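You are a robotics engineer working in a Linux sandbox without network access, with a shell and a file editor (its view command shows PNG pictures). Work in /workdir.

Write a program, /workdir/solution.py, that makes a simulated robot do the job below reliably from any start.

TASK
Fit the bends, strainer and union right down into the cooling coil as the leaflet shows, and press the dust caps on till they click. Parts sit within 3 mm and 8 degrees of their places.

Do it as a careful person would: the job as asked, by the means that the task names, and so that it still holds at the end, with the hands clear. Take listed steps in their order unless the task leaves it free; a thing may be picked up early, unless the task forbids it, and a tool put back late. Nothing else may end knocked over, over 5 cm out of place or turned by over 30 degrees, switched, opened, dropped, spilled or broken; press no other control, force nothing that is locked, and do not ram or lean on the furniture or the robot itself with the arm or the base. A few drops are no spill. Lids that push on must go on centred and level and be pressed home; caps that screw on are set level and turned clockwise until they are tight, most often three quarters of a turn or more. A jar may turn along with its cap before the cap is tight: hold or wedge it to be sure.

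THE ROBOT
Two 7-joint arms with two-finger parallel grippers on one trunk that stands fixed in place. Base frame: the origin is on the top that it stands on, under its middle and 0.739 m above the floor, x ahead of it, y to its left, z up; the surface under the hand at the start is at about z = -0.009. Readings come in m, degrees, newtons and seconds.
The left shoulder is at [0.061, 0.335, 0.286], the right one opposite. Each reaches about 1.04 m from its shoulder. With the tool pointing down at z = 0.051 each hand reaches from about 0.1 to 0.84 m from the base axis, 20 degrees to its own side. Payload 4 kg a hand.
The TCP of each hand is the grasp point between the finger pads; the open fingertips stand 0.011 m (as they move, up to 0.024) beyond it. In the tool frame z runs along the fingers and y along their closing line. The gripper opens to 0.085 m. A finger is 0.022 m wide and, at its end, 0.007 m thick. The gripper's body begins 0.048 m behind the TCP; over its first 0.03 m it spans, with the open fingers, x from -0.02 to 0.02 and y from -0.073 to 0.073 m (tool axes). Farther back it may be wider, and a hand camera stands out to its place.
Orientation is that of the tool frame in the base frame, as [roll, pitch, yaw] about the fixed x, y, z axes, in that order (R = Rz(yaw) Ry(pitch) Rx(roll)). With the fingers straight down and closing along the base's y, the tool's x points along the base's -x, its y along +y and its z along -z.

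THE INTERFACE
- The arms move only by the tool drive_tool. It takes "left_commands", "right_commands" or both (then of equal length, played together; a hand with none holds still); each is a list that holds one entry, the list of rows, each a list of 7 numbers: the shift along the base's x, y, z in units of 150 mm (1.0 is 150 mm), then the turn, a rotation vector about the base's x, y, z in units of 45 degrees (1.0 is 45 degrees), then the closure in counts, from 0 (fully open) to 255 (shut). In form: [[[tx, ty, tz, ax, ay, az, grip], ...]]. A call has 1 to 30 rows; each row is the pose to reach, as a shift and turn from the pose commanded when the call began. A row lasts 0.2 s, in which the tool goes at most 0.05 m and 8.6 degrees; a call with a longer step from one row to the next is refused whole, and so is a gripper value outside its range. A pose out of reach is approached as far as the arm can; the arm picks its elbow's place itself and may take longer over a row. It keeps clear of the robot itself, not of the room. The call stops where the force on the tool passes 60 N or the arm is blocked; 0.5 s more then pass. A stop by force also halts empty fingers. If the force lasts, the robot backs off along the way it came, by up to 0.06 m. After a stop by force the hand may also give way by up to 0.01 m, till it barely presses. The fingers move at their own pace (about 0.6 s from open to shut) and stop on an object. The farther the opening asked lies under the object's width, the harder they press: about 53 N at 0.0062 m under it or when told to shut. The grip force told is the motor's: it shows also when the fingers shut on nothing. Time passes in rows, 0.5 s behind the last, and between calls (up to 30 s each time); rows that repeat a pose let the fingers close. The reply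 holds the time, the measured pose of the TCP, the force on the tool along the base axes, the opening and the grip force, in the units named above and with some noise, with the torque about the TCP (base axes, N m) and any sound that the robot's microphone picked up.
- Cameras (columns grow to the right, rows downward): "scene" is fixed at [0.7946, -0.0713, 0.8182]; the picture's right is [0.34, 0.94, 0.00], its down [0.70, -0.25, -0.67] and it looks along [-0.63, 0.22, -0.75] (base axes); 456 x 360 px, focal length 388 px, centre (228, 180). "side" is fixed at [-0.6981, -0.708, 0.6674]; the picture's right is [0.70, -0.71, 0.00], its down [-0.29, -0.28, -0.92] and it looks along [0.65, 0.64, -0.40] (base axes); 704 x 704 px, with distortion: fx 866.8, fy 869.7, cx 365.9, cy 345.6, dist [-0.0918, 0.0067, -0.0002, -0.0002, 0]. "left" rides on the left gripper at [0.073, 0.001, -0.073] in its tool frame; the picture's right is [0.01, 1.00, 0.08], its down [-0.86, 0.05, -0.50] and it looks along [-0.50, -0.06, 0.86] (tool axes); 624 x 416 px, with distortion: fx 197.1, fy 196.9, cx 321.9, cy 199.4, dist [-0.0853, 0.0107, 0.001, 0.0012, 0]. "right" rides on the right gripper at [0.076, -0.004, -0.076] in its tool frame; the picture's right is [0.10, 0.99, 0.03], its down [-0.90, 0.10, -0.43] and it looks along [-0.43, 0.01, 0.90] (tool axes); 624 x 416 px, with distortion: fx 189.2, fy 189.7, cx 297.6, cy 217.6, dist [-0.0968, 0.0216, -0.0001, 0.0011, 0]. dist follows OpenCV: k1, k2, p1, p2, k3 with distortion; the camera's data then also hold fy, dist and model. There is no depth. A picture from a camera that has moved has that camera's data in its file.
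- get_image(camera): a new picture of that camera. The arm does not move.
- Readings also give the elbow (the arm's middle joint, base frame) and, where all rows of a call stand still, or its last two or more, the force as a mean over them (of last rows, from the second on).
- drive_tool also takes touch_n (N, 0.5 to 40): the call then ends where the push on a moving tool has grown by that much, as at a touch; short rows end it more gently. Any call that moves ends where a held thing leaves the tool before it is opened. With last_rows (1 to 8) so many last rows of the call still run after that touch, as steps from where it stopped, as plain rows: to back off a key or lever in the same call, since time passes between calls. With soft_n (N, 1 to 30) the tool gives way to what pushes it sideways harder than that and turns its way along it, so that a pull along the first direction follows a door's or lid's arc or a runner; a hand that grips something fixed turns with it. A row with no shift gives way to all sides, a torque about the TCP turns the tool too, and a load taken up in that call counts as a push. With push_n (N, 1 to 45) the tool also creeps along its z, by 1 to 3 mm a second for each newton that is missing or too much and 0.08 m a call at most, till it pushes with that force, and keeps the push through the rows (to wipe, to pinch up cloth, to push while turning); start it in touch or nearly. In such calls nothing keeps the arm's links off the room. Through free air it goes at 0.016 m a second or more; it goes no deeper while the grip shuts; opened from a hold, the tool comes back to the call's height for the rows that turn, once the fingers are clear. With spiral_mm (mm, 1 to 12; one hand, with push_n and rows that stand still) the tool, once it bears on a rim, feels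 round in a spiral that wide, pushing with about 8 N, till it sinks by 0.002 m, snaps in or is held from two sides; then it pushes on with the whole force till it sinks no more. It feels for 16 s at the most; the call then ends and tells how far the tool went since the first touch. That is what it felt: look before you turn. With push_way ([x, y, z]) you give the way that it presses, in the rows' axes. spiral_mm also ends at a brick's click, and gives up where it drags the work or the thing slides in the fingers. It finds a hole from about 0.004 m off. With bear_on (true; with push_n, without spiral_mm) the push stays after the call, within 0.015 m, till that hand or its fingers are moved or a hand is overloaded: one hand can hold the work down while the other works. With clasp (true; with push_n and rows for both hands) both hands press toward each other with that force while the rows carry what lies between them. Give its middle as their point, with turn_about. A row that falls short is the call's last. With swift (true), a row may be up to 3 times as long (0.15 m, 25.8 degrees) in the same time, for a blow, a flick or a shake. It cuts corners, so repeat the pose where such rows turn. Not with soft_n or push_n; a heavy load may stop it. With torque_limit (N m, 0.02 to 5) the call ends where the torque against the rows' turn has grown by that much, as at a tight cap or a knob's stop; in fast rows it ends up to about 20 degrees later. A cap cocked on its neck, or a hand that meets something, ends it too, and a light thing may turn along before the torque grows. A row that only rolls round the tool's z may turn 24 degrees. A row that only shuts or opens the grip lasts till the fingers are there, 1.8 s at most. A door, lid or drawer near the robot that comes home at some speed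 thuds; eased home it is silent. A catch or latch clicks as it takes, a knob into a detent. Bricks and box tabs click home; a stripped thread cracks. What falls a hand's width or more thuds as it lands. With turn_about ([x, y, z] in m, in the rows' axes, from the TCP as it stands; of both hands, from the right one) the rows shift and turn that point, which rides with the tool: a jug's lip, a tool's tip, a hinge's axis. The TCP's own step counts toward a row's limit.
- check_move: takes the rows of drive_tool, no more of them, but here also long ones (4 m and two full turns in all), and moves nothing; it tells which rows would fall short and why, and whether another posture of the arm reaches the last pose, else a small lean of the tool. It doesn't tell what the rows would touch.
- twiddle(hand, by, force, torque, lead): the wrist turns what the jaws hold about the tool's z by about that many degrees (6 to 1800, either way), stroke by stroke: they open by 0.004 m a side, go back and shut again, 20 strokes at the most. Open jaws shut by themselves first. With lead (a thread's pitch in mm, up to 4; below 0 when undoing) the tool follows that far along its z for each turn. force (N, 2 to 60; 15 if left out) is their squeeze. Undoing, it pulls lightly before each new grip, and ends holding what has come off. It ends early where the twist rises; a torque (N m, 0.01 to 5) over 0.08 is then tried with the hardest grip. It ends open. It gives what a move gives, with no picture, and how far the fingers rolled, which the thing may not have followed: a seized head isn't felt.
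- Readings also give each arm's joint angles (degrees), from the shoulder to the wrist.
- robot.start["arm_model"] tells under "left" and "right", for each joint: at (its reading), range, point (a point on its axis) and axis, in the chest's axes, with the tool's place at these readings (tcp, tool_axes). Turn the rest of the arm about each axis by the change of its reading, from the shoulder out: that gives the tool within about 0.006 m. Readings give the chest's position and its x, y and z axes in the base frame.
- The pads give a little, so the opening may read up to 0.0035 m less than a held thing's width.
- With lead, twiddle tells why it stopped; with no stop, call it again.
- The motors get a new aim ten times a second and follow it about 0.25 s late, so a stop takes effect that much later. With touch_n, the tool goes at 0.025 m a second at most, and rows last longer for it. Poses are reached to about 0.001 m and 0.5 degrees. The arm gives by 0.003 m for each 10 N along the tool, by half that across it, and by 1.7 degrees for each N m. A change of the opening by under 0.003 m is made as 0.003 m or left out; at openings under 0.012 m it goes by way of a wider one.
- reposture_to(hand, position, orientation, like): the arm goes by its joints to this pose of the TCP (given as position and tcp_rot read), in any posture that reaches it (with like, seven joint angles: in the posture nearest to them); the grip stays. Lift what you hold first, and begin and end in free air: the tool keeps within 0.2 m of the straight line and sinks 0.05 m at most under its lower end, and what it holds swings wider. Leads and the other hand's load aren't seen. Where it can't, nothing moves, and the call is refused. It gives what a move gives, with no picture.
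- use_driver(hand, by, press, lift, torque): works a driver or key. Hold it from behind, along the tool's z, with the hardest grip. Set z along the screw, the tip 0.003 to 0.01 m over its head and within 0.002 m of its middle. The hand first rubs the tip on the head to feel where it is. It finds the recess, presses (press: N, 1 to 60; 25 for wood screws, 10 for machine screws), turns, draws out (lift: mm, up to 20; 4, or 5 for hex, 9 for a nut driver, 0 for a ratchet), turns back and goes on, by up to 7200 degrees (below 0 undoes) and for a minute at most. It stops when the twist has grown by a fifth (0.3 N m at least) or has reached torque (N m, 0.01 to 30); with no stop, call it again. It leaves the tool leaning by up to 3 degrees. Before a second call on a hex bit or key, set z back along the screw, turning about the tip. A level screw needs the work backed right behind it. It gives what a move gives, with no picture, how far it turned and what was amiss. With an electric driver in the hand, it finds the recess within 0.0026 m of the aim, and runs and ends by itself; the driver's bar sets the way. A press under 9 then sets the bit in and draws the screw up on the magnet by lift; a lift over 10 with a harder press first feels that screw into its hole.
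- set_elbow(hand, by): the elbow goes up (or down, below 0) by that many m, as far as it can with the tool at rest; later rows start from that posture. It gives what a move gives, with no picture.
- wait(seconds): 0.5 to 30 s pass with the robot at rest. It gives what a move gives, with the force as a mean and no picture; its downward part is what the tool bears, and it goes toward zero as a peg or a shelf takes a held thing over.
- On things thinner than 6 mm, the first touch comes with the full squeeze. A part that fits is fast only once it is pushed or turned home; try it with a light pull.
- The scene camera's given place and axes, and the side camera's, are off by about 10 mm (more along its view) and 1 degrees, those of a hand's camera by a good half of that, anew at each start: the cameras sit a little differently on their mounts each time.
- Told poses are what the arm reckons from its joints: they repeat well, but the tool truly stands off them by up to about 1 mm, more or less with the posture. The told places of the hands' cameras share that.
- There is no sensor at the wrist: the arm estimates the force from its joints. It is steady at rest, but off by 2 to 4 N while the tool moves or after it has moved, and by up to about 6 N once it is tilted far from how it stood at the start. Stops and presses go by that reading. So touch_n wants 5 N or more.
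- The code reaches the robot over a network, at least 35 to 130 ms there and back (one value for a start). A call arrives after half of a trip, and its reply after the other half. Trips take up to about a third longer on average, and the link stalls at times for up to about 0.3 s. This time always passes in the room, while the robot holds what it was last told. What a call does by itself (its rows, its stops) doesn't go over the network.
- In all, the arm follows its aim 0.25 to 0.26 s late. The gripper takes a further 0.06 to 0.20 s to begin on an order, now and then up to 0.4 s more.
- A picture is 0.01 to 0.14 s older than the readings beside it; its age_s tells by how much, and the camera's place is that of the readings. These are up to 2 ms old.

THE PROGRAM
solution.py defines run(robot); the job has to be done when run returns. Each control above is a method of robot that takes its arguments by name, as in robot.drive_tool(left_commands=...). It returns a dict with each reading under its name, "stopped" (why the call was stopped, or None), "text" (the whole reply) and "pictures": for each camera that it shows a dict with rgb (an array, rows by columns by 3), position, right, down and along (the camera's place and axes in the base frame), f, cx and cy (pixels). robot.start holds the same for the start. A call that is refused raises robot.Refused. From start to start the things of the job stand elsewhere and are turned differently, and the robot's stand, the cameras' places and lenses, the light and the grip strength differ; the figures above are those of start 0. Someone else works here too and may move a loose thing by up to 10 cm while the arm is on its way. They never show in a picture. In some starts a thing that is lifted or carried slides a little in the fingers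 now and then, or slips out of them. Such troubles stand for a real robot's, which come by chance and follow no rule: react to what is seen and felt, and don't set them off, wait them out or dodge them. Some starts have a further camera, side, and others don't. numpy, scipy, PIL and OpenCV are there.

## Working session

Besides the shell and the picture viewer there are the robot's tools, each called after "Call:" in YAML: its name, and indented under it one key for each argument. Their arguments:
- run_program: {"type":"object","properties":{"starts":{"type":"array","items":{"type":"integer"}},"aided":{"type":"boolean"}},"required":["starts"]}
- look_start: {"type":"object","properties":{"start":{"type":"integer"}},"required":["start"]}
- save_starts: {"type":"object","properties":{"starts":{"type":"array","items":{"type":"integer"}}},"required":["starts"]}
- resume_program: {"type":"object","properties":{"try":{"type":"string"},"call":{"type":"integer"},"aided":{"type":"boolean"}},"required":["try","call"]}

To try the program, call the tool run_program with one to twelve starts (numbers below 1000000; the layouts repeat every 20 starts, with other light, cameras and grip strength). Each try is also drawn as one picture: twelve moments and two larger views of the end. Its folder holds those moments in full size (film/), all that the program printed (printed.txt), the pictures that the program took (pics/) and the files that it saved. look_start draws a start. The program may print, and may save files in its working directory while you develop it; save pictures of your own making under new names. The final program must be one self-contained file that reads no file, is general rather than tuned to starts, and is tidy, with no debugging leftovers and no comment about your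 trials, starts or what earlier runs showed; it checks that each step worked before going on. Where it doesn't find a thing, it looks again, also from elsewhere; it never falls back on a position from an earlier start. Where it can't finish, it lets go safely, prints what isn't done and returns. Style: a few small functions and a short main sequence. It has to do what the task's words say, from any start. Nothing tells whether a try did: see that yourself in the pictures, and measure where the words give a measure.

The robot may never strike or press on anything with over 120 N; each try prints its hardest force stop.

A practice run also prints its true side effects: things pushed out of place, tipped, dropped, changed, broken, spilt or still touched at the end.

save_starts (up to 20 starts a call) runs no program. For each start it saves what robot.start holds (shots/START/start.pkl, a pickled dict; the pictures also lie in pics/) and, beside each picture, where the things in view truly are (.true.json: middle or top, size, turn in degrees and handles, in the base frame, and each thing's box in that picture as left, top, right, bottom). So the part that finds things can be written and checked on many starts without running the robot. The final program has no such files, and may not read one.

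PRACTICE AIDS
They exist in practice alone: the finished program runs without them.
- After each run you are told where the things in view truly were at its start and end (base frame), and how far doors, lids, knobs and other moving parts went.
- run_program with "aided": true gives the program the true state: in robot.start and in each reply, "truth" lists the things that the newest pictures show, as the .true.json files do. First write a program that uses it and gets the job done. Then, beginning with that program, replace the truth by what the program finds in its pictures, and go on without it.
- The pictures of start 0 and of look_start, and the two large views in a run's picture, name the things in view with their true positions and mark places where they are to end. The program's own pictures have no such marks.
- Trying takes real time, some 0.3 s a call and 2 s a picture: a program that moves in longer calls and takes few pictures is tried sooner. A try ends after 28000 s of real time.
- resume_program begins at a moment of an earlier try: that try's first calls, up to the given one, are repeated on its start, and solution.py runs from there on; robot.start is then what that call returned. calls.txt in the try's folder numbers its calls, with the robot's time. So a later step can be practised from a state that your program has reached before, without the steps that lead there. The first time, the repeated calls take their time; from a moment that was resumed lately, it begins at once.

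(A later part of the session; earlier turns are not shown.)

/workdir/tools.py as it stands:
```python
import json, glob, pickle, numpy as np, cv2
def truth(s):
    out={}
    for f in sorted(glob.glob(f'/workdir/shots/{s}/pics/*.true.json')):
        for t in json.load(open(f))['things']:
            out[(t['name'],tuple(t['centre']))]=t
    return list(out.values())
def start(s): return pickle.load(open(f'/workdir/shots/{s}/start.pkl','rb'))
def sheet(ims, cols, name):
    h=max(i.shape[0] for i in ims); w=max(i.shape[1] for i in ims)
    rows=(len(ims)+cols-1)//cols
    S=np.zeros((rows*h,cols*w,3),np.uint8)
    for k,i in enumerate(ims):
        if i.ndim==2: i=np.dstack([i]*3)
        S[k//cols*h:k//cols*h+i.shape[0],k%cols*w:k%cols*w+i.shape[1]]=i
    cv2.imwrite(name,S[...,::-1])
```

View /workdir/v/scene.png

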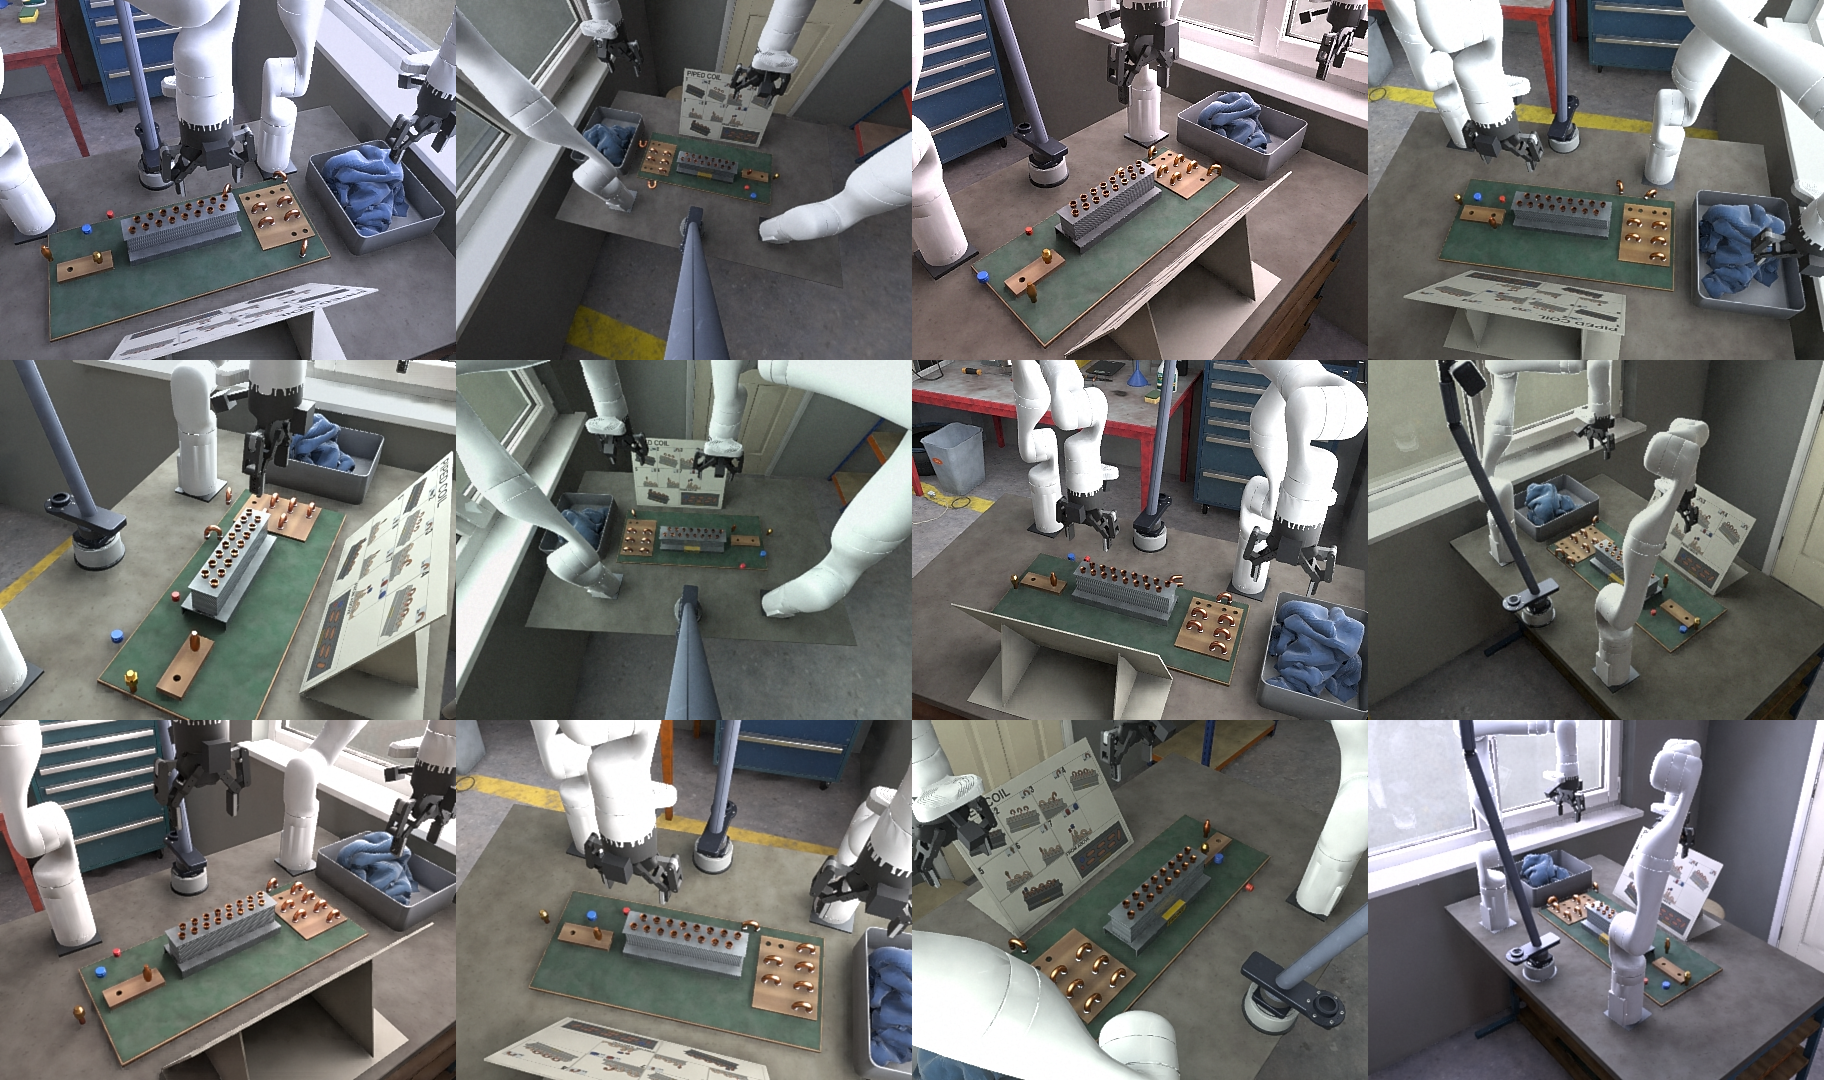

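View /workdir/v/right.png

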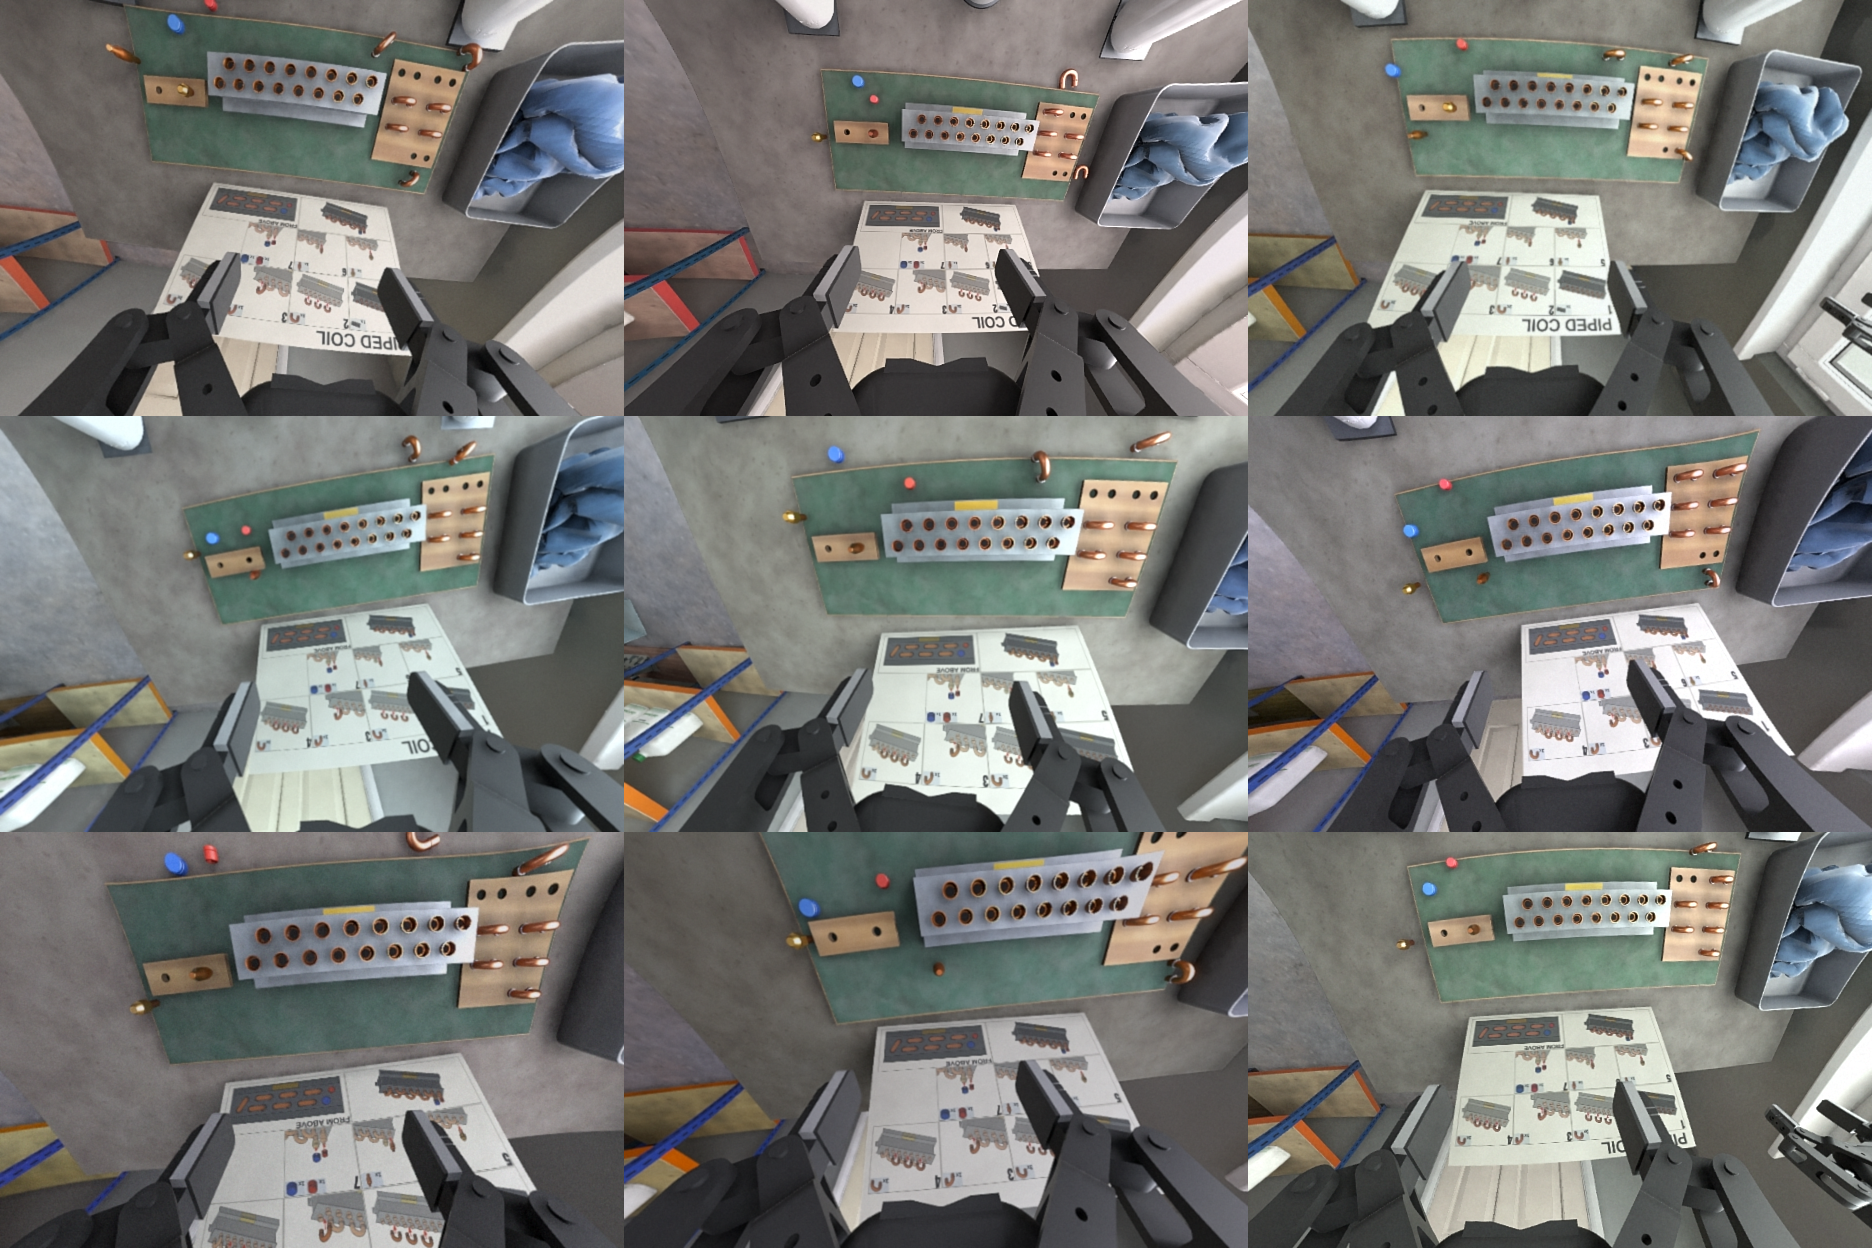

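```bash
cd /workdir && python3 -c "
from tools import *
for s in range(20):
    T=truth(s)
    c=[t for t in T if 'small cool' in t['name']][0]; l=[t for t in T if 'leaflet' in t['name']][0]; b=[t for t in T if 'basket' in t['name']][0]
    print(s,'coil',c['centre'],c['size'][0],c['yaw'],'leaf',l['centre'],l['yaw'],'bask',b['centre'],b['size'], 'side' in start(s)['pictures'], len(T))
    for t in T:
        if t.get('tilt'): print('     ',t['name'],t['centre'],t['yaw'],t['tilt'],t['foot_top_z'])
print(set(t['name'] for s in range(20) for t in truth(s)))
"
cat >> tools.py <<'EOF'
def project(p,P):
    P=np.asarray(P,float); d=P-np.asarray(p['position'])
    z=d@np.asarray(p['along']); x=d@np.asarray(p['right'])/z; y=d@np.asarray(p['down'])/z
    if 'dist' in p:
        k1,k2,p1,p2,k3=p['dist']; r=x*x+y*y; g=1+r*(k1+r*(k2+r*k3))
        x,y=x*g+2*p1*x*y+p2*(r+2*x*x), y*g+p1*(r+2*y*y)+2*p2*x*y
    return np.stack([p['cx']+p['f']*x,p['cy']+p.get('fy',p['f'])*y],-1)
EOF
python3 -c "
from tools import *
ims=[]
for s in range(20):
    d=start(s)
    if 'side' not in d['pictures']: continue
    t=[t for t in json.load(open(f'shots/{s}/pics/000_side.true.json'))['things'] if 'leaflet' in t['name']]
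    if not t: continue
    b=t[0]['box']; im=d['pictures']['side']['rgb'][b[1]:b[3],b[0]:b[2]]
    k=370/max(im.shape[:2]); ims.append(cv2.resize(im,None,fx=k,fy=k,interpolation=cv2.INTER_CUBIC))
sheet(ims,5,'v/leaf.png')
"

```

```text
0 coil [0.228, 0.017, 0.05] 0.272 -91.0 leaf [0.531, 0.045, 0.123] -92.0 bask [0.279, 0.506, 0.033] [0.281, 0.234, 0.084] True 16
1 coil [0.287, -0.011, 0.054] 0.267 -91.0 leaf [0.571, -0.047, 0.129] -90.0 bask [0.338, 0.478, 0.04] [0.316, 0.248, 0.087] True 16
      copper return bend [0.16, 0.221, 0.002] 105.0 91 [-0.004, 0.009]
      copper return bend [0.368, 0.33, 0.002] -81.0 91 [-0.004, 0.009]
2 coil [0.251, 0.0, 0.048] 0.267 -91.0 leaf [0.547, -0.097, 0.123] -91.0 bask [0.301, 0.489, 0.036] [0.314, 0.236, 0.091] True 16
3 coil [0.297, 0.085, 0.058] 0.269 -85.0 leaf [0.579, 0.098, 0.133] -86.0 bask [0.294, 0.577, 0.041] [0.309, 0.248, 0.083] True 16
      copper return bend [0.16, 0.318, 0.025] 132.0 22 [0.0, 0.05]
4 coil [0.296, 0.065, 0.051] 0.265 -87.0 leaf [0.586, 0.102, 0.126] -83.0 bask [0.311, 0.557, 0.038] [0.286, 0.235, 0.089] True 16
5 coil [0.29, 0.011, 0.052] 0.271 -87.0 leaf [0.58, 0.099, 0.126] -87.0 bask [0.306, 0.502, 0.038] [0.293, 0.241, 0.089] True 16
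6 coil [0.282, 0.05, 0.054] 0.268 -85.0 leaf [0.576, 0.062, 0.129] -83.0 bask [0.284, 0.542, 0.039] [0.3, 0.221, 0.085] True 16
      copper return bend [0.139, 0.142, 0.002] -154.0 91 [-0.005, 0.008]
      red dust cap [0.167, -0.132, 0.003] -87.0 90 [-0.006, 0.013]
7 coil [0.333, -0.045, 0.054] 0.275 -86.0 leaf [0.624, -0.072, 0.127] -89.0 bask [0.345, 0.447, 0.035] [0.321, 0.246, 0.082] True 16
8 coil [0.267, -0.031, 0.049] 0.265 -86.0 leaf [0.572, -0.062, 0.125] -87.0 bask [0.277, 0.461, 0.034] [0.315, 0.22, 0.083] True 16
9 coil [0.293, 0.022, 0.051] 0.266 -83.0 leaf [0.596, 0.056, 0.126] -84.0 bask [0.28, 0.514, 0.039] [0.301, 0.22, 0.091] True 16
10 coil [0.329, -0.056, 0.056] 0.283 -89.0 leaf [0.625, 0.012, 0.127] -87.0 bask [0.369, 0.434, 0.037] [0.299, 0.239, 0.085] True 16
      red dust cap [0.201, -0.258, 0.003] -94.0 90 [-0.008, 0.014]
11 coil [0.295, -0.063, 0.061] 0.282 -95.0 leaf [0.598, -0.033, 0.133] -98.0 bask [0.383, 0.421, 0.045] [0.296, 0.246, 0.09] True 16
12 coil [0.278, -0.004, 0.055] 0.264 -86.0 leaf [0.578, -0.002, 0.13] -84.0 bask [0.283, 0.488, 0.042] [0.296, 0.224, 0.089] True 16
      copper return bend [0.438, 0.257, 0.022] -174.0 23 [-0.003, 0.047]
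13 coil [0.327, 0.015, 0.054] 0.27 -93.0 leaf [0.622, -0.102, 0.128] -90.0 bask [0.394, 0.502, 0.039] [0.286, 0.221, 0.087] True 16
14 coil [0.236, 0.071, 0.058] 0.27 -89.0 leaf [0.526, 0.136, 0.132] -91.0 bask [0.267, 0.562, 0.041] [0.306, 0.243, 0.083] True 16
15 coil [0.293, -0.018, 0.052] 0.265 -84.0 leaf [0.558, 0.113, 0.127] -84.0 bask [0.288, 0.473, 0.039] [0.319, 0.225, 0.089] True 16
16 coil [0.314, 0.025, 0.06] 0.285 -95.0 leaf [0.617, -0.002, 0.13] -93.0 bask [0.398, 0.51, 0.04] [0.306, 0.238, 0.084] True 16
      copper return bend [0.205, 0.205, 0.011] -31.0 90 [-0.004, 0.026]
17 coil [0.242, 0.086, 0.054] 0.264 -97.0 leaf [0.538, 0.026, 0.129] -95.0 bask [0.343, 0.567, 0.04] [0.309, 0.223, 0.087] True 16
      copper return bend [0.141, 0.37, 0.003] -98.0 91 [-0.004, 0.009]
18 coil [0.307, -0.016, 0.057] 0.276 -90.0 leaf [0.594, -0.054, 0.129] -89.0 bask [0.347, 0.474, 0.04] [0.298, 0.233, 0.086] True 16
19 coil [0.279, 0.135, 0.056] 0.273 -88.0 leaf [0.572, 0.154, 0.129] -86.0 bask [0.307, 0.607, 0.04] [0.312, 0.222, 0.087] True 16
      copper return bend [0.147, 0.353, 0.022] 15.0 22 [-0.004, 0.048]
{'small cooling coil', 'washing basket', 'blue shirt', 'coil leaflet', 'brass outlet union', 'red dust cap', 'coil job board', 'copper return bend', 'copper inlet strainer', 'blue dust cap'}
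```

View /workdir/v/leaf.png

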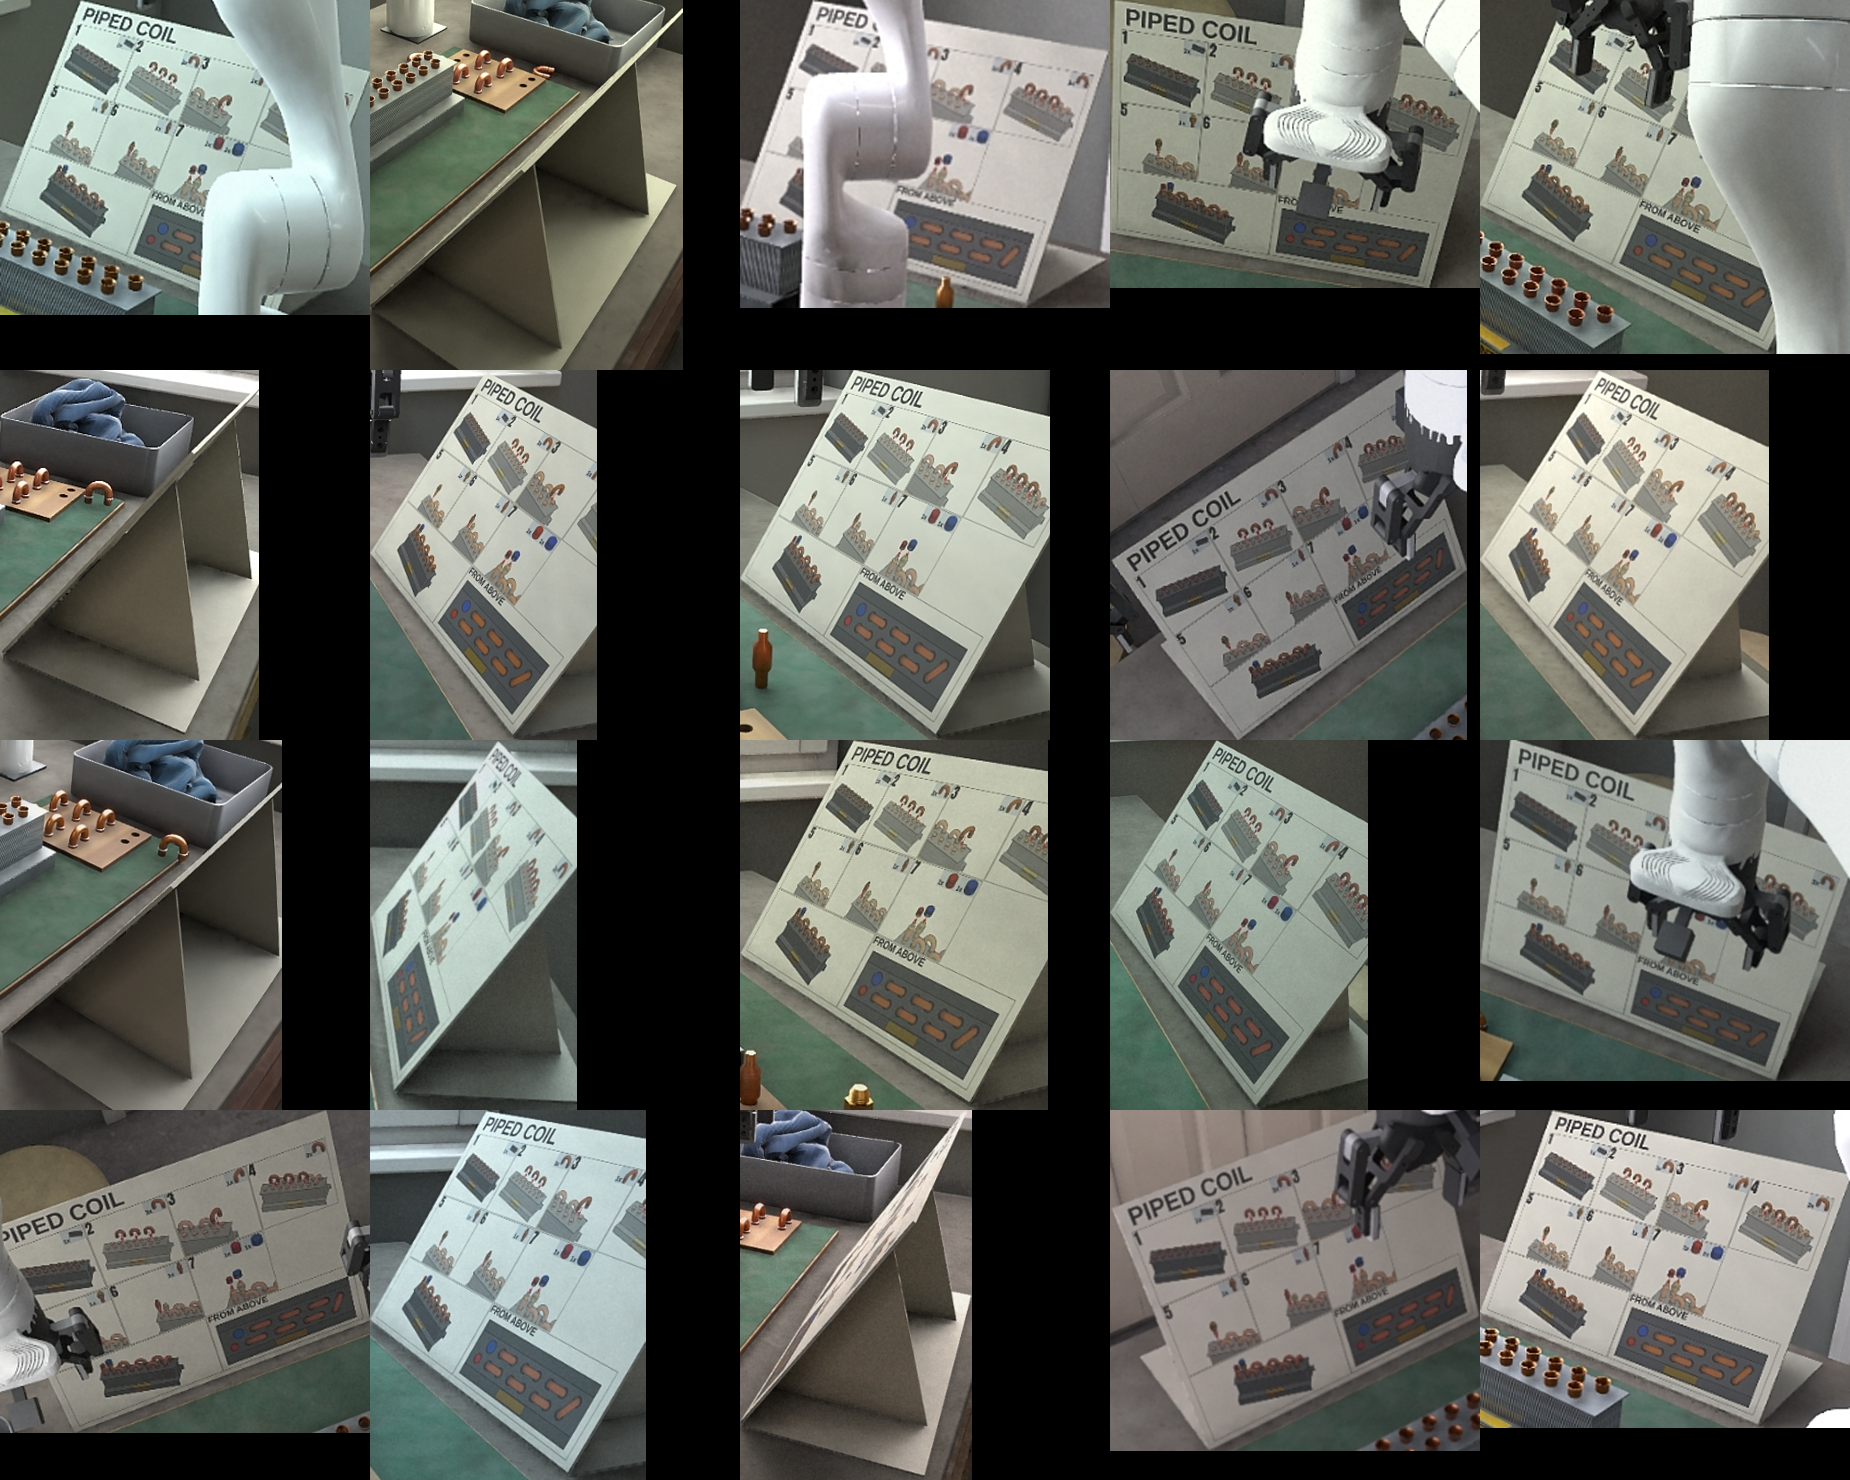

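Call:
save_starts:
  starts: [20,21,26,30,36,41,106,1001,5016,99990]

```text
shots/20: start.pkl, pics/000_scene.true.json, pics/000_right.true.json, pics/000_left.true.json, pics/000_side.true.json
shots/21: start.pkl, pics/000_scene.true.json, pics/000_right.true.json, pics/000_left.true.json, pics/000_side.true.json
shots/26: start.pkl, pics/000_scene.true.json, pics/000_right.true.json, pics/000_left.true.json, pics/000_side.true.json
shots/30: start.pkl, pics/000_scene.true.json, pics/000_right.true.json, pics/000_left.true.json, pics/000_side.true.json
shots/36: start.pkl, pics/000_scene.true.json, pics/000_right.true.json, pics/000_left.true.json, pics/000_side.true.json
shots/41: start.pkl, pics/000_scene.true.json, pics/000_right.true.json, pics/000_left.true.json, pics/000_side.true.json
shots/106: start.pkl, pics/000_scene.true.json, pics/000_right.true.json, pics/000_left.true.json, pics/000_side.true.json
shots/1001: start.pkl, pics/000_scene.true.json, pics/000_right.true.json, pics/000_left.true.json, pics/000_side.true.json
shots/5016: start.pkl, pics/000_scene.true.json, pics/000_right.true.json, pics/000_left.true.json, pics/000_side.true.json
shots/99990: start.pkl, pics/000_scene.true.json, pics/000_right.true.json, pics/000_left.true.json, pics/000_side.true.json
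```

Call:
look_start:
  start: 16

```text
time: 0.0
left_position: [0.4003, 0.3679, 0.3406]
left_tcp_rot: [-180.0, 0.0, 180.0]
left_ft_force: [0.0, 0.1, 0.0]
left_ft_torque: [-0.01, -0.01, 0.0]
left_width: 0.0853
left_grip_force: 0.1
left_joint angles: [110.6, -38.7, 72.4, 97.2, 36.8, 95.1, 141.1]
left_elbow: [0.16, 0.5679, 0.6181]
right_position: [0.3744, -0.0356, 0.3557]
right_tcp_rot: [-180.0, 0.0, 180.0]
right_ft_force: [-0.3, 0.0, 0.0]
right_ft_torque: [0.01, -0.05, 0.0]
right_width: 0.0853
right_grip_force: 0.0
right_joint angles: [42.9, 16.2, -0.1, 78.3, 0.0, 85.5, 137.1]
right_elbow: [0.15, -0.254, 0.6901]
chest position: [-0.0001, 0.0, 0.2858]
chest axes: [[1.0, 0.0, 0.0], [0.0, 1.0, 0.0], [0.0, 0.0, 1.0]]
pictures: runs/003_start16/pics/000_scene.png, runs/003_start16/pics/000_right.png, runs/003_start16/pics/000_left.png, runs/003_start16/pics/000_side.png
```

```bash
cd /workdir && python3 -c "
from tools import *
for s in [1,21,1001,16,36,5016]:
    T=truth(s); d=start(s)
    print(s,d['left_joint angles'],d['right_joint angles'],[(c,p['f'],p['rgb'].shape[:2]) for c,p in d['pictures'].items()])
    for t in sorted(T,key=lambda t:t['name']):
        if 'shirt' in t['name'] or 'board' in t['name']: continue
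        if 'bend' in t['name'] and not t['tilt']: continue
        print('     ',t['name'],t['centre'],t['size'],t['yaw'],t['tilt'],t['foot_top_z'])
"
python3 -c "
from tools import *
from scipy.spatial.transform import Rotation as R
np.set_printoptions(precision=3,suppress=True,linewidth=200)
for s in range(20):
    d=start(s)
    o=[]
    for h in ['left','right']:
        p=d['pictures'][h]; M=R.from_euler('xyz',d[h+'_tcp_rot'],degrees=True).as_matrix()
        o+=[M.T@(p['position']-d[h+'_position']),M.T@p['along'],p['f']]
    print(s,*o,np.round(d['left_joint angles']),np.round(d['right_joint angles']))
"

```

```text
1 [118.7, -32.7, 81.7, 89.1, 32.5, 95.1, 144.7] [22.8, 10.5, -18.5, 81.1, 3.3, 89.1, 139.3] [('scene', 177.0, (360, 456)), ('right', 182.7, (416, 624)), ('left', 211.1, (416, 624)), ('side', 688.0, (704, 704))]
      blue dust cap [0.2, -0.245, 0.015] [0.021, 0.021, 0.015] -96.0 0 [0.008, 0.023]
      brass outlet union [0.315, -0.342, 0.02] [0.02, 0.02, 0.048] 38.0 0 [-0.004, 0.044]
      coil leaflet [0.571, -0.047, 0.129] [0.42, 0.193, 0.265] -90.0 0 [-0.004, 0.262]
      copper inlet strainer [0.303, -0.212, 0.036] [0.018, 0.018, 0.056] -67.0 0 [0.008, 0.064]
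      copper return bend [0.16, 0.221, 0.002] [0.042, 0.012, 0.037] 105.0 91 [-0.004, 0.009]
      copper return bend [0.368, 0.33, 0.002] [0.042, 0.012, 0.037] -81.0 91 [-0.004, 0.009]
      red dust cap [0.233, -0.213, 0.015] [0.015, 0.015, 0.015] 132.0 0 [0.008, 0.023]
      small cooling coil [0.287, -0.011, 0.054] [0.267, 0.093, 0.093] -91.0 0 [0.008, 0.101]
      washing basket [0.338, 0.478, 0.04] [0.316, 0.248, 0.087] -1.0 0 [-0.004, 0.084]
21 [32.6, 17.9, 60.5, 78.6, -15.5, 92.2, -153.9] [18.8, 22.3, -20.5, 74.3, 7.7, 84.7, 141.4] [('scene', 438.5, (360, 456)), ('right', 214.5, (416, 624)), ('left', 190.0, (416, 624)), ('side', 693.9, (704, 704))]
      blue dust cap [0.2, -0.245, 0.015] [0.021, 0.021, 0.015] -96.0 0 [0.008, 0.023]
      brass outlet union [0.315, -0.342, 0.02] [0.02, 0.02, 0.048] 38.0 0 [-0.004, 0.044]
      coil leaflet [0.571, -0.047, 0.129] [0.42, 0.193, 0.265] -90.0 0 [-0.004, 0.262]
      copper inlet strainer [0.303, -0.212, 0.036] [0.018, 0.018, 0.056] -67.0 0 [0.008, 0.064]
      copper return bend [0.141, 0.234, 0.002] [0.042, 0.012, 0.037] 127.0 91 [-0.004, 0.009]
      red dust cap [0.233, -0.213, 0.015] [0.015, 0.015, 0.015] 132.0 0 [0.008, 0.023]
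      small cooling coil [0.287, -0.011, 0.054] [0.267, 0.093, 0.093] -91.0 0 [0.008, 0.101]
      washing basket [0.338, 0.478, 0.04] [0.316, 0.248, 0.087] -1.0 0 [-0.004, 0.084]
1001 [-130.0, -48.4, -69.9, 97.6, -45.4, 99.6, -120.8] [30.8, 26.0, -9.8, 62.2, 4.3, 92.0, 140.5] [('scene', 494.5, (360, 456)), ('right', 204.8, (416, 624)), ('left', 212.7, (416, 624)), ('side', 671.1, (704, 704))]
      blue dust cap [0.2, -0.245, 0.015] [0.021, 0.021, 0.015] -96.0 0 [0.008, 0.023]
      brass outlet union [0.315, -0.342, 0.02] [0.02, 0.02, 0.048] 38.0 0 [-0.004, 0.044]
      coil leaflet [0.571, -0.047, 0.129] [0.42, 0.193, 0.265] -90.0 0 [-0.004, 0.262]
      copper inlet strainer [0.303, -0.212, 0.036] [0.018, 0.018, 0.056] -67.0 0 [0.008, 0.064]
      copper return bend [0.16, 0.214, 0.002] [0.042, 0.012, 0.037] 88.0 91 [-0.004, 0.009]
      copper return bend [0.369, 0.326, 0.02] [0.042, 0.012, 0.037] -80.0 19 [-0.004, 0.045]
      red dust cap [0.233, -0.213, 0.015] [0.015, 0.015, 0.015] 132.0 0 [0.008, 0.023]
      small cooling coil [0.287, -0.011, 0.054] [0.267, 0.093, 0.093] -91.0 0 [0.008, 0.101]
      washing basket [0.338, 0.478, 0.04] [0.316, 0.248, 0.087] -1.0 0 [-0.004, 0.084]
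16 [110.6, -38.7, 72.4, 97.2, 36.8, 95.1, 141.1] [42.9, 16.2, -0.1, 78.3, 0.0, 85.5, 137.1] [('scene', 397.8, (360, 456)), ('right', 230.5, (416, 624)), ('left', 185.9, (416, 624)), ('side', 795.8, (704, 704))]
      blue dust cap [0.253, -0.241, 0.018] [0.023, 0.023, 0.016] 170.0 0 [0.01, 0.026]
      brass outlet union [0.335, -0.3, 0.035] [0.022, 0.022, 0.051] -152.0 0 [0.01, 0.061]
      coil leaflet [0.617, -0.002, 0.13] [0.42, 0.193, 0.265] -93.0 0 [-0.002, 0.263]
      copper inlet strainer [0.316, -0.19, 0.04] [0.019, 0.019, 0.06] 61.0 0 [0.01, 0.069]
      copper return bend [0.205, 0.205, 0.011] [0.044, 0.013, 0.04] -31.0 90 [-0.004, 0.026]
      red dust cap [0.208, -0.15, 0.018] [0.016, 0.016, 0.016] -71.0 0 [0.01, 0.026]
      small cooling coil [0.314, 0.025, 0.06] [0.285, 0.1, 0.1] -95.0 0 [0.01, 0.109]
      washing basket [0.398, 0.51, 0.04] [0.306, 0.238, 0.084] -5.0 0 [-0.002, 0.082]
36 [12.9, 18.0, 44.2, 75.3, -12.4, 91.5, -150.5] [44.4, 18.2, 0.0, 79.7, 0.0, 82.1, 135.7] [('scene', 192.6, (360, 456)), ('right', 213.3, (416, 624)), ('left', 220.1, (416, 624)), ('side', 849.8, (704, 704))]
      blue dust cap [0.253, -0.241, 0.018] [0.023, 0.023, 0.016] 170.0 0 [0.01, 0.026]
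      brass outlet union [0.335, -0.3, 0.035] [0.022, 0.022, 0.051] -152.0 0 [0.01, 0.061]
      coil leaflet [0.617, -0.002, 0.13] [0.42, 0.193, 0.265] -93.0 0 [-0.002, 0.263]
      copper inlet strainer [0.316, -0.19, 0.04] [0.019, 0.019, 0.06] 61.0 0 [0.01, 0.069]
      copper return bend [0.198, 0.204, 0.009] [0.044, 0.013, 0.04] -52.0 98 [-0.007, 0.026]
      red dust cap [0.208, -0.15, 0.018] [0.016, 0.016, 0.016] -71.0 0 [0.01, 0.026]
      small cooling coil [0.314, 0.025, 0.06] [0.285, 0.1, 0.1] -95.0 0 [0.01, 0.109]
      washing basket [0.398, 0.51, 0.04] [0.306, 0.238, 0.084] -5.0 0 [-0.002, 0.082]
5016 [19.7, 27.0, 45.3, 78.1, -19.0, 82.6, -155.2] [42.7, 15.7, 0.3, 80.0, -0.1, 84.2, 137.6] [('scene', 361.1, (360, 456)), ('right', 295.6, (416, 624)), ('left', 193.2, (416, 624)), ('side', 719.7, (704, 704))]
      blue dust cap [0.253, -0.24, 0.018] [0.023, 0.023, 0.016] 170.0 0 [0.01, 0.026]
      brass outlet union [0.335, -0.3, 0.035] [0.022, 0.022, 0.051] -152.0 0 [0.01, 0.061]
      coil leaflet [0.617, -0.002, 0.13] [0.42, 0.193, 0.265] -93.0 0 [-0.002, 0.263]
      copper inlet strainer [0.316, -0.19, 0.04] [0.019, 0.019, 0.06] 61.0 0 [0.01, 0.069]
      copper return bend [0.214, 0.202, 0.013] [0.044, 0.013, 0.04] -23.0 81 [-0.004, 0.03]
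      red dust cap [0.208, -0.15, 0.018] [0.016, 0.016, 0.016] -71.0 0 [0.01, 0.026]
      small cooling coil [0.314, 0.025, 0.06] [0.285, 0.1, 0.1] -95.0 0 [0.01, 0.109]
      washing basket [0.398, 0.51, 0.04] [0.306, 0.238, 0.084] -5.0 0 [-0.002, 0.082]
0 [ 0.074 -0.    -0.073] [-0.504 -0.058  0.862] 197.1 [ 0.078 -0.003 -0.075] [-0.425  0.011  0.905] 189.2 [  16.    8.   39.   97.   -5.   77. -156.] [ 52.  25.   4.  67.  -2.  88. 131.]
1 [ 0.084 -0.007 -0.074] [-0.367  0.002  0.93 ] 211.1 [ 0.078 -0.003 -0.076] [-0.403  0.04   0.914] 182.7 [119. -33.  82.  89.  32.  95. 145.] [ 23.  10. -18.  81.   3.  89. 139.]
2 [ 0.083  0.004 -0.075] [-0.4    0.057  0.915] 213.6 [ 0.084  0.005 -0.078] [-0.416  0.056  0.907] 205.1 [   6.   25.   35.   79.  -14.   81. -151.] [ 45.  18.   0.  71.   0.  91. 135.]
3 [ 0.088  0.005 -0.077] [-0.427 -0.059  0.902] 240.5 [ 0.083 -0.003 -0.076] [-0.363 -0.015  0.932] 194.1 [  -9.   22.   35.   80.  -12.   82. -136.] [ 49.  22.   1.  66.  -0.  92. 132.]
4 [ 0.077  0.    -0.077] [-0.49  -0.041  0.871] 201.1 [ 0.084  0.005 -0.075] [-0.434 -0.069  0.898] 201.1 [  -7.   24.   37.   77.  -15.   84. -137.] [ 50.  24.   2.  78.  -1.  78. 132.]
5 [ 0.081 -0.002 -0.074] [-0.497  0.02   0.867] 203.4 [ 0.088  0.    -0.079] [-0.452 -0.031  0.892] 196.4 [132. -38.  73.  96.  36.  96. 120.] [ 36.  16.  -8.  84.   2.  80. 135.]
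6 [ 0.083 -0.002 -0.077] [-0.416 -0.046  0.908] 196.7 [ 0.085  0.006 -0.079] [-0.354  0.037  0.934] 226.6 [  18.   14.   46.   83.  -10.   87. -153.] [ 44.  23.  -5.  84.   2.  72. 132.]
7 [ 0.078 -0.005 -0.073] [-0.497 -0.061  0.866] 218.7 [ 0.081  0.006 -0.074] [-0.505  0.042  0.862] 205.8 [-37.  25. -84.  84.  25.  93. 134.] [ -4.  18. -37.  92.  11.  74. 145.]
8 [ 0.079 -0.004 -0.075] [-0.47   0.06   0.881] 186.1 [ 0.086  0.008 -0.077] [-0.475  0.049  0.878] 225.8 [-26.  30. -62.  83.  26.  83. 144.] [ 16.   9. -24.  82.   4.  90. 140.]
9 [ 0.081 -0.003 -0.079] [-0.482  0.06   0.874] 203.5 [ 0.081 -0.004 -0.079] [-0.448 -0.001  0.894] 203.5 [ 97. -17.  70.  95.  16.  91. 152.] [ 38.  17.  -7.  82.   2.  81. 135.]
10 [ 0.08   0.002 -0.073] [-0.462  0.032  0.886] 186.9 [ 0.077 -0.002 -0.075] [-0.502  0.07   0.862] 294.0 [-43.  37. -88.  87.  37.  91. 137.] [ 14.  22. -26.  79.   9.  81. 141.]
11 [ 0.08  -0.002 -0.075] [-0.484  0.023  0.875] 191.9 [ 0.079  0.001 -0.078] [-0.497 -0.066  0.865] 213.4 [110. -18.  63.  95.  16.  93. 132.] [ -7.  16. -41.  83.  10.  85. 147.]
12 [ 0.084  0.002 -0.077] [-0.456  0.059  0.888] 214.5 [ 0.079  0.003 -0.078] [-0.479  0.026  0.877] 221.4 [128. -32.  74.  91.  31.  98. 128.] [ 40.  18.  -6.  82.   2.  80. 134.]
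13 [ 0.079 -0.003 -0.073] [-0.413 -0.003  0.911] 201.8 [ 0.077  0.005 -0.074] [-0.493  0.046  0.869] 195.4 [115. -40.  75.  98.  39.  93. 138.] [ 36.  17.  -8.  86.   2.  78. 135.]
14 [ 0.082 -0.005 -0.075] [-0.407  0.032  0.913] 201.6 [ 0.083 -0.004 -0.078] [-0.396 -0.024  0.918] 182.1 [   9.    8.   30.   98.   -4.   75. -159.] [ 48.  23.   0.  78.  -0.  80. 132.]
15 [ 0.08   0.    -0.074] [-0.497  0.002  0.868] 204.5 [ 0.078  0.002 -0.073] [-0.421 -0.016  0.907] 316.1 [106. -25.  70. 103.  24.  86. 141.] [ 23.  10. -17.  88.   3.  82. 140.]
16 [ 0.084  0.003 -0.077] [-0.362  0.066  0.93 ] 185.9 [ 0.084  0.007 -0.076] [-0.405  0.001  0.914] 230.5 [111. -39.  72.  97.  37.  95. 141.] [ 43.  16.  -0.  78.   0.  86. 137.]
17 [ 0.079  0.002 -0.077] [-0.491  0.044  0.87 ] 286.7 [ 0.083 -0.002 -0.073] [-0.502 -0.001  0.865] 215.4 [  -4.    6.   29.   89.   -3.   86. -147.] [ 51.  26.   2.  80.  -1.  74. 131.]
18 [ 0.079 -0.006 -0.074] [-0.366 -0.015  0.931] 205.3 [ 0.084 -0.001 -0.074] [-0.435  0.045  0.899] 198.7 [121. -35.  81.  90.  35.  95. 141.] [ 43.  16.   0.  79.   0.  85. 137.]
19 [ 0.078 -0.006 -0.078] [-0.349 -0.046  0.936] 197.1 [ 0.081 -0.004 -0.075] [-0.389 -0.044  0.92 ] 208.2 [ -17.   16.   26.   88.   -7.   78. -137.] [ 48.  22.   1.  70.  -0.  88. 133.]
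```

View /workdir/runs/003_start16/pics/000_right.png

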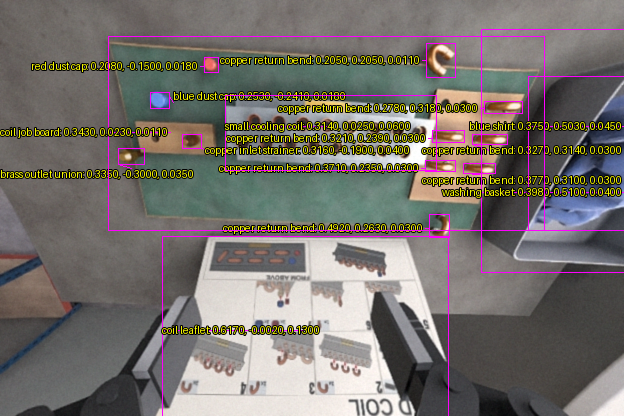

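```bash
cd /workdir && cat > lib0.py <<'EOF'
import numpy as np, pickle, time
from scipy.spatial.transform import Rotation as Rot
def down(yaw=0.0, lean=0.0):
    return (Rot.from_euler('z',yaw,degrees=True)*Rot.from_euler('y',-lean,degrees=True)*Rot.from_euler('xyz',[180,0,180],degrees=True))
class Arm:
    def __init__(s,robot,name):
        s.r=robot; s.n=name; s.grip=0; s.take(robot.start); s.cp=s.p.copy(); s.cR=s.R
    def take(s,o):
        s.o=o; s.p=np.array(o[s.n+'_position']); s.R=Rot.from_euler('xyz',o[s.n+'_tcp_rot'],degrees=True)
        s.f=np.array(o[s.n+'_ft_force']); s.w=o[s.n+'_width']
    def go(s,p=None,R=None,grip=None,step=0.04,hold=0,**kw):
        p=s.cp if p is None else np.array(p,float); R=s.cR if R is None else R
        if grip is not None: s.grip=grip
        d=p-s.cp; rv=(R*s.cR.inv()).as_rotvec(degrees=True)
        n=int(max(1,np.ceil(np.linalg.norm(d)/step),np.ceil(np.linalg.norm(rv)/8)))
        rows=[[*map(float,d*k/n/.15),*map(float,rv*k/n/45),s.grip] for k in list(range(1,n+1))+[n]*hold]
        o=s.r.drive_tool(**{s.n+'_commands':[rows]},**kw); s.take(o)
        s.cp=p; s.cR=R
        if o['stopped']: s.cp=s.p.copy(); print('STOP',o['stopped'])
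        print(s.n,'t',o['time'],'err',np.round((s.p-p)*1000,1),np.round((s.R*R.inv()).as_rotvec(degrees=True),2),'f',s.f,'w',s.w,o[s.n+'_grip_force'],o[s.n+'_joint angles'],list(o['pictures']))
        return o
LOG=[]
def snap(a,tag=''):
    o=a.r.get_image(camera=a.n); o['tag']=tag; o['hand']=a.n; LOG.append(o); return o
def dump(): pickle.dump(LOG,open('log.pkl','wb'))
EOF
cat lib0.py > solution.py; cat >> solution.py <<'EOF'
def run(robot):
    T=robot.start['truth']; print(T if not isinstance(T,list) else T[0])
    if isinstance(T,dict): T=T['things']
    g=lambda n:[np.array(t['centre']) for t in T if n in t['name']]
    a=Arm(robot,'right'); L=g('leaflet')[0]
    o=a.go([L[0]-0.17,L[1],0.33]); print(o['text'])
    for dy in [0.11,-0.09]:
        a.go([L[0]-0.09,L[1]+dy,0.29],down(0,55)); o=snap(a)
    print(o['text'],o.keys())
    for dy in [-0.1,0.1]:
        a.go([L[0]-0.11,L[1]+dy,0.17],down(0,35)); snap(a)
    a.go([.3,-.1,.25],down())
    for n in ['union','strainer','blue dust','red dust']:
        c=g(n)[0]
        a.go([c[0],c[1],c[2]+0.055],down(90 if 'dust' in n else 0)); snap(a)
        a.go([c[0],c[1],c[2]+0.015]); snap(a)
        a.go([c[0],c[1],0.16])
    c=g('small cool')[0]
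    a.go([c[0]+.02,c[1],c[2]+0.085],down()); snap(a)
    a.go(grip=215,hold=3); snap(a)
    dump()
EOF
```

```text
(no output)
```

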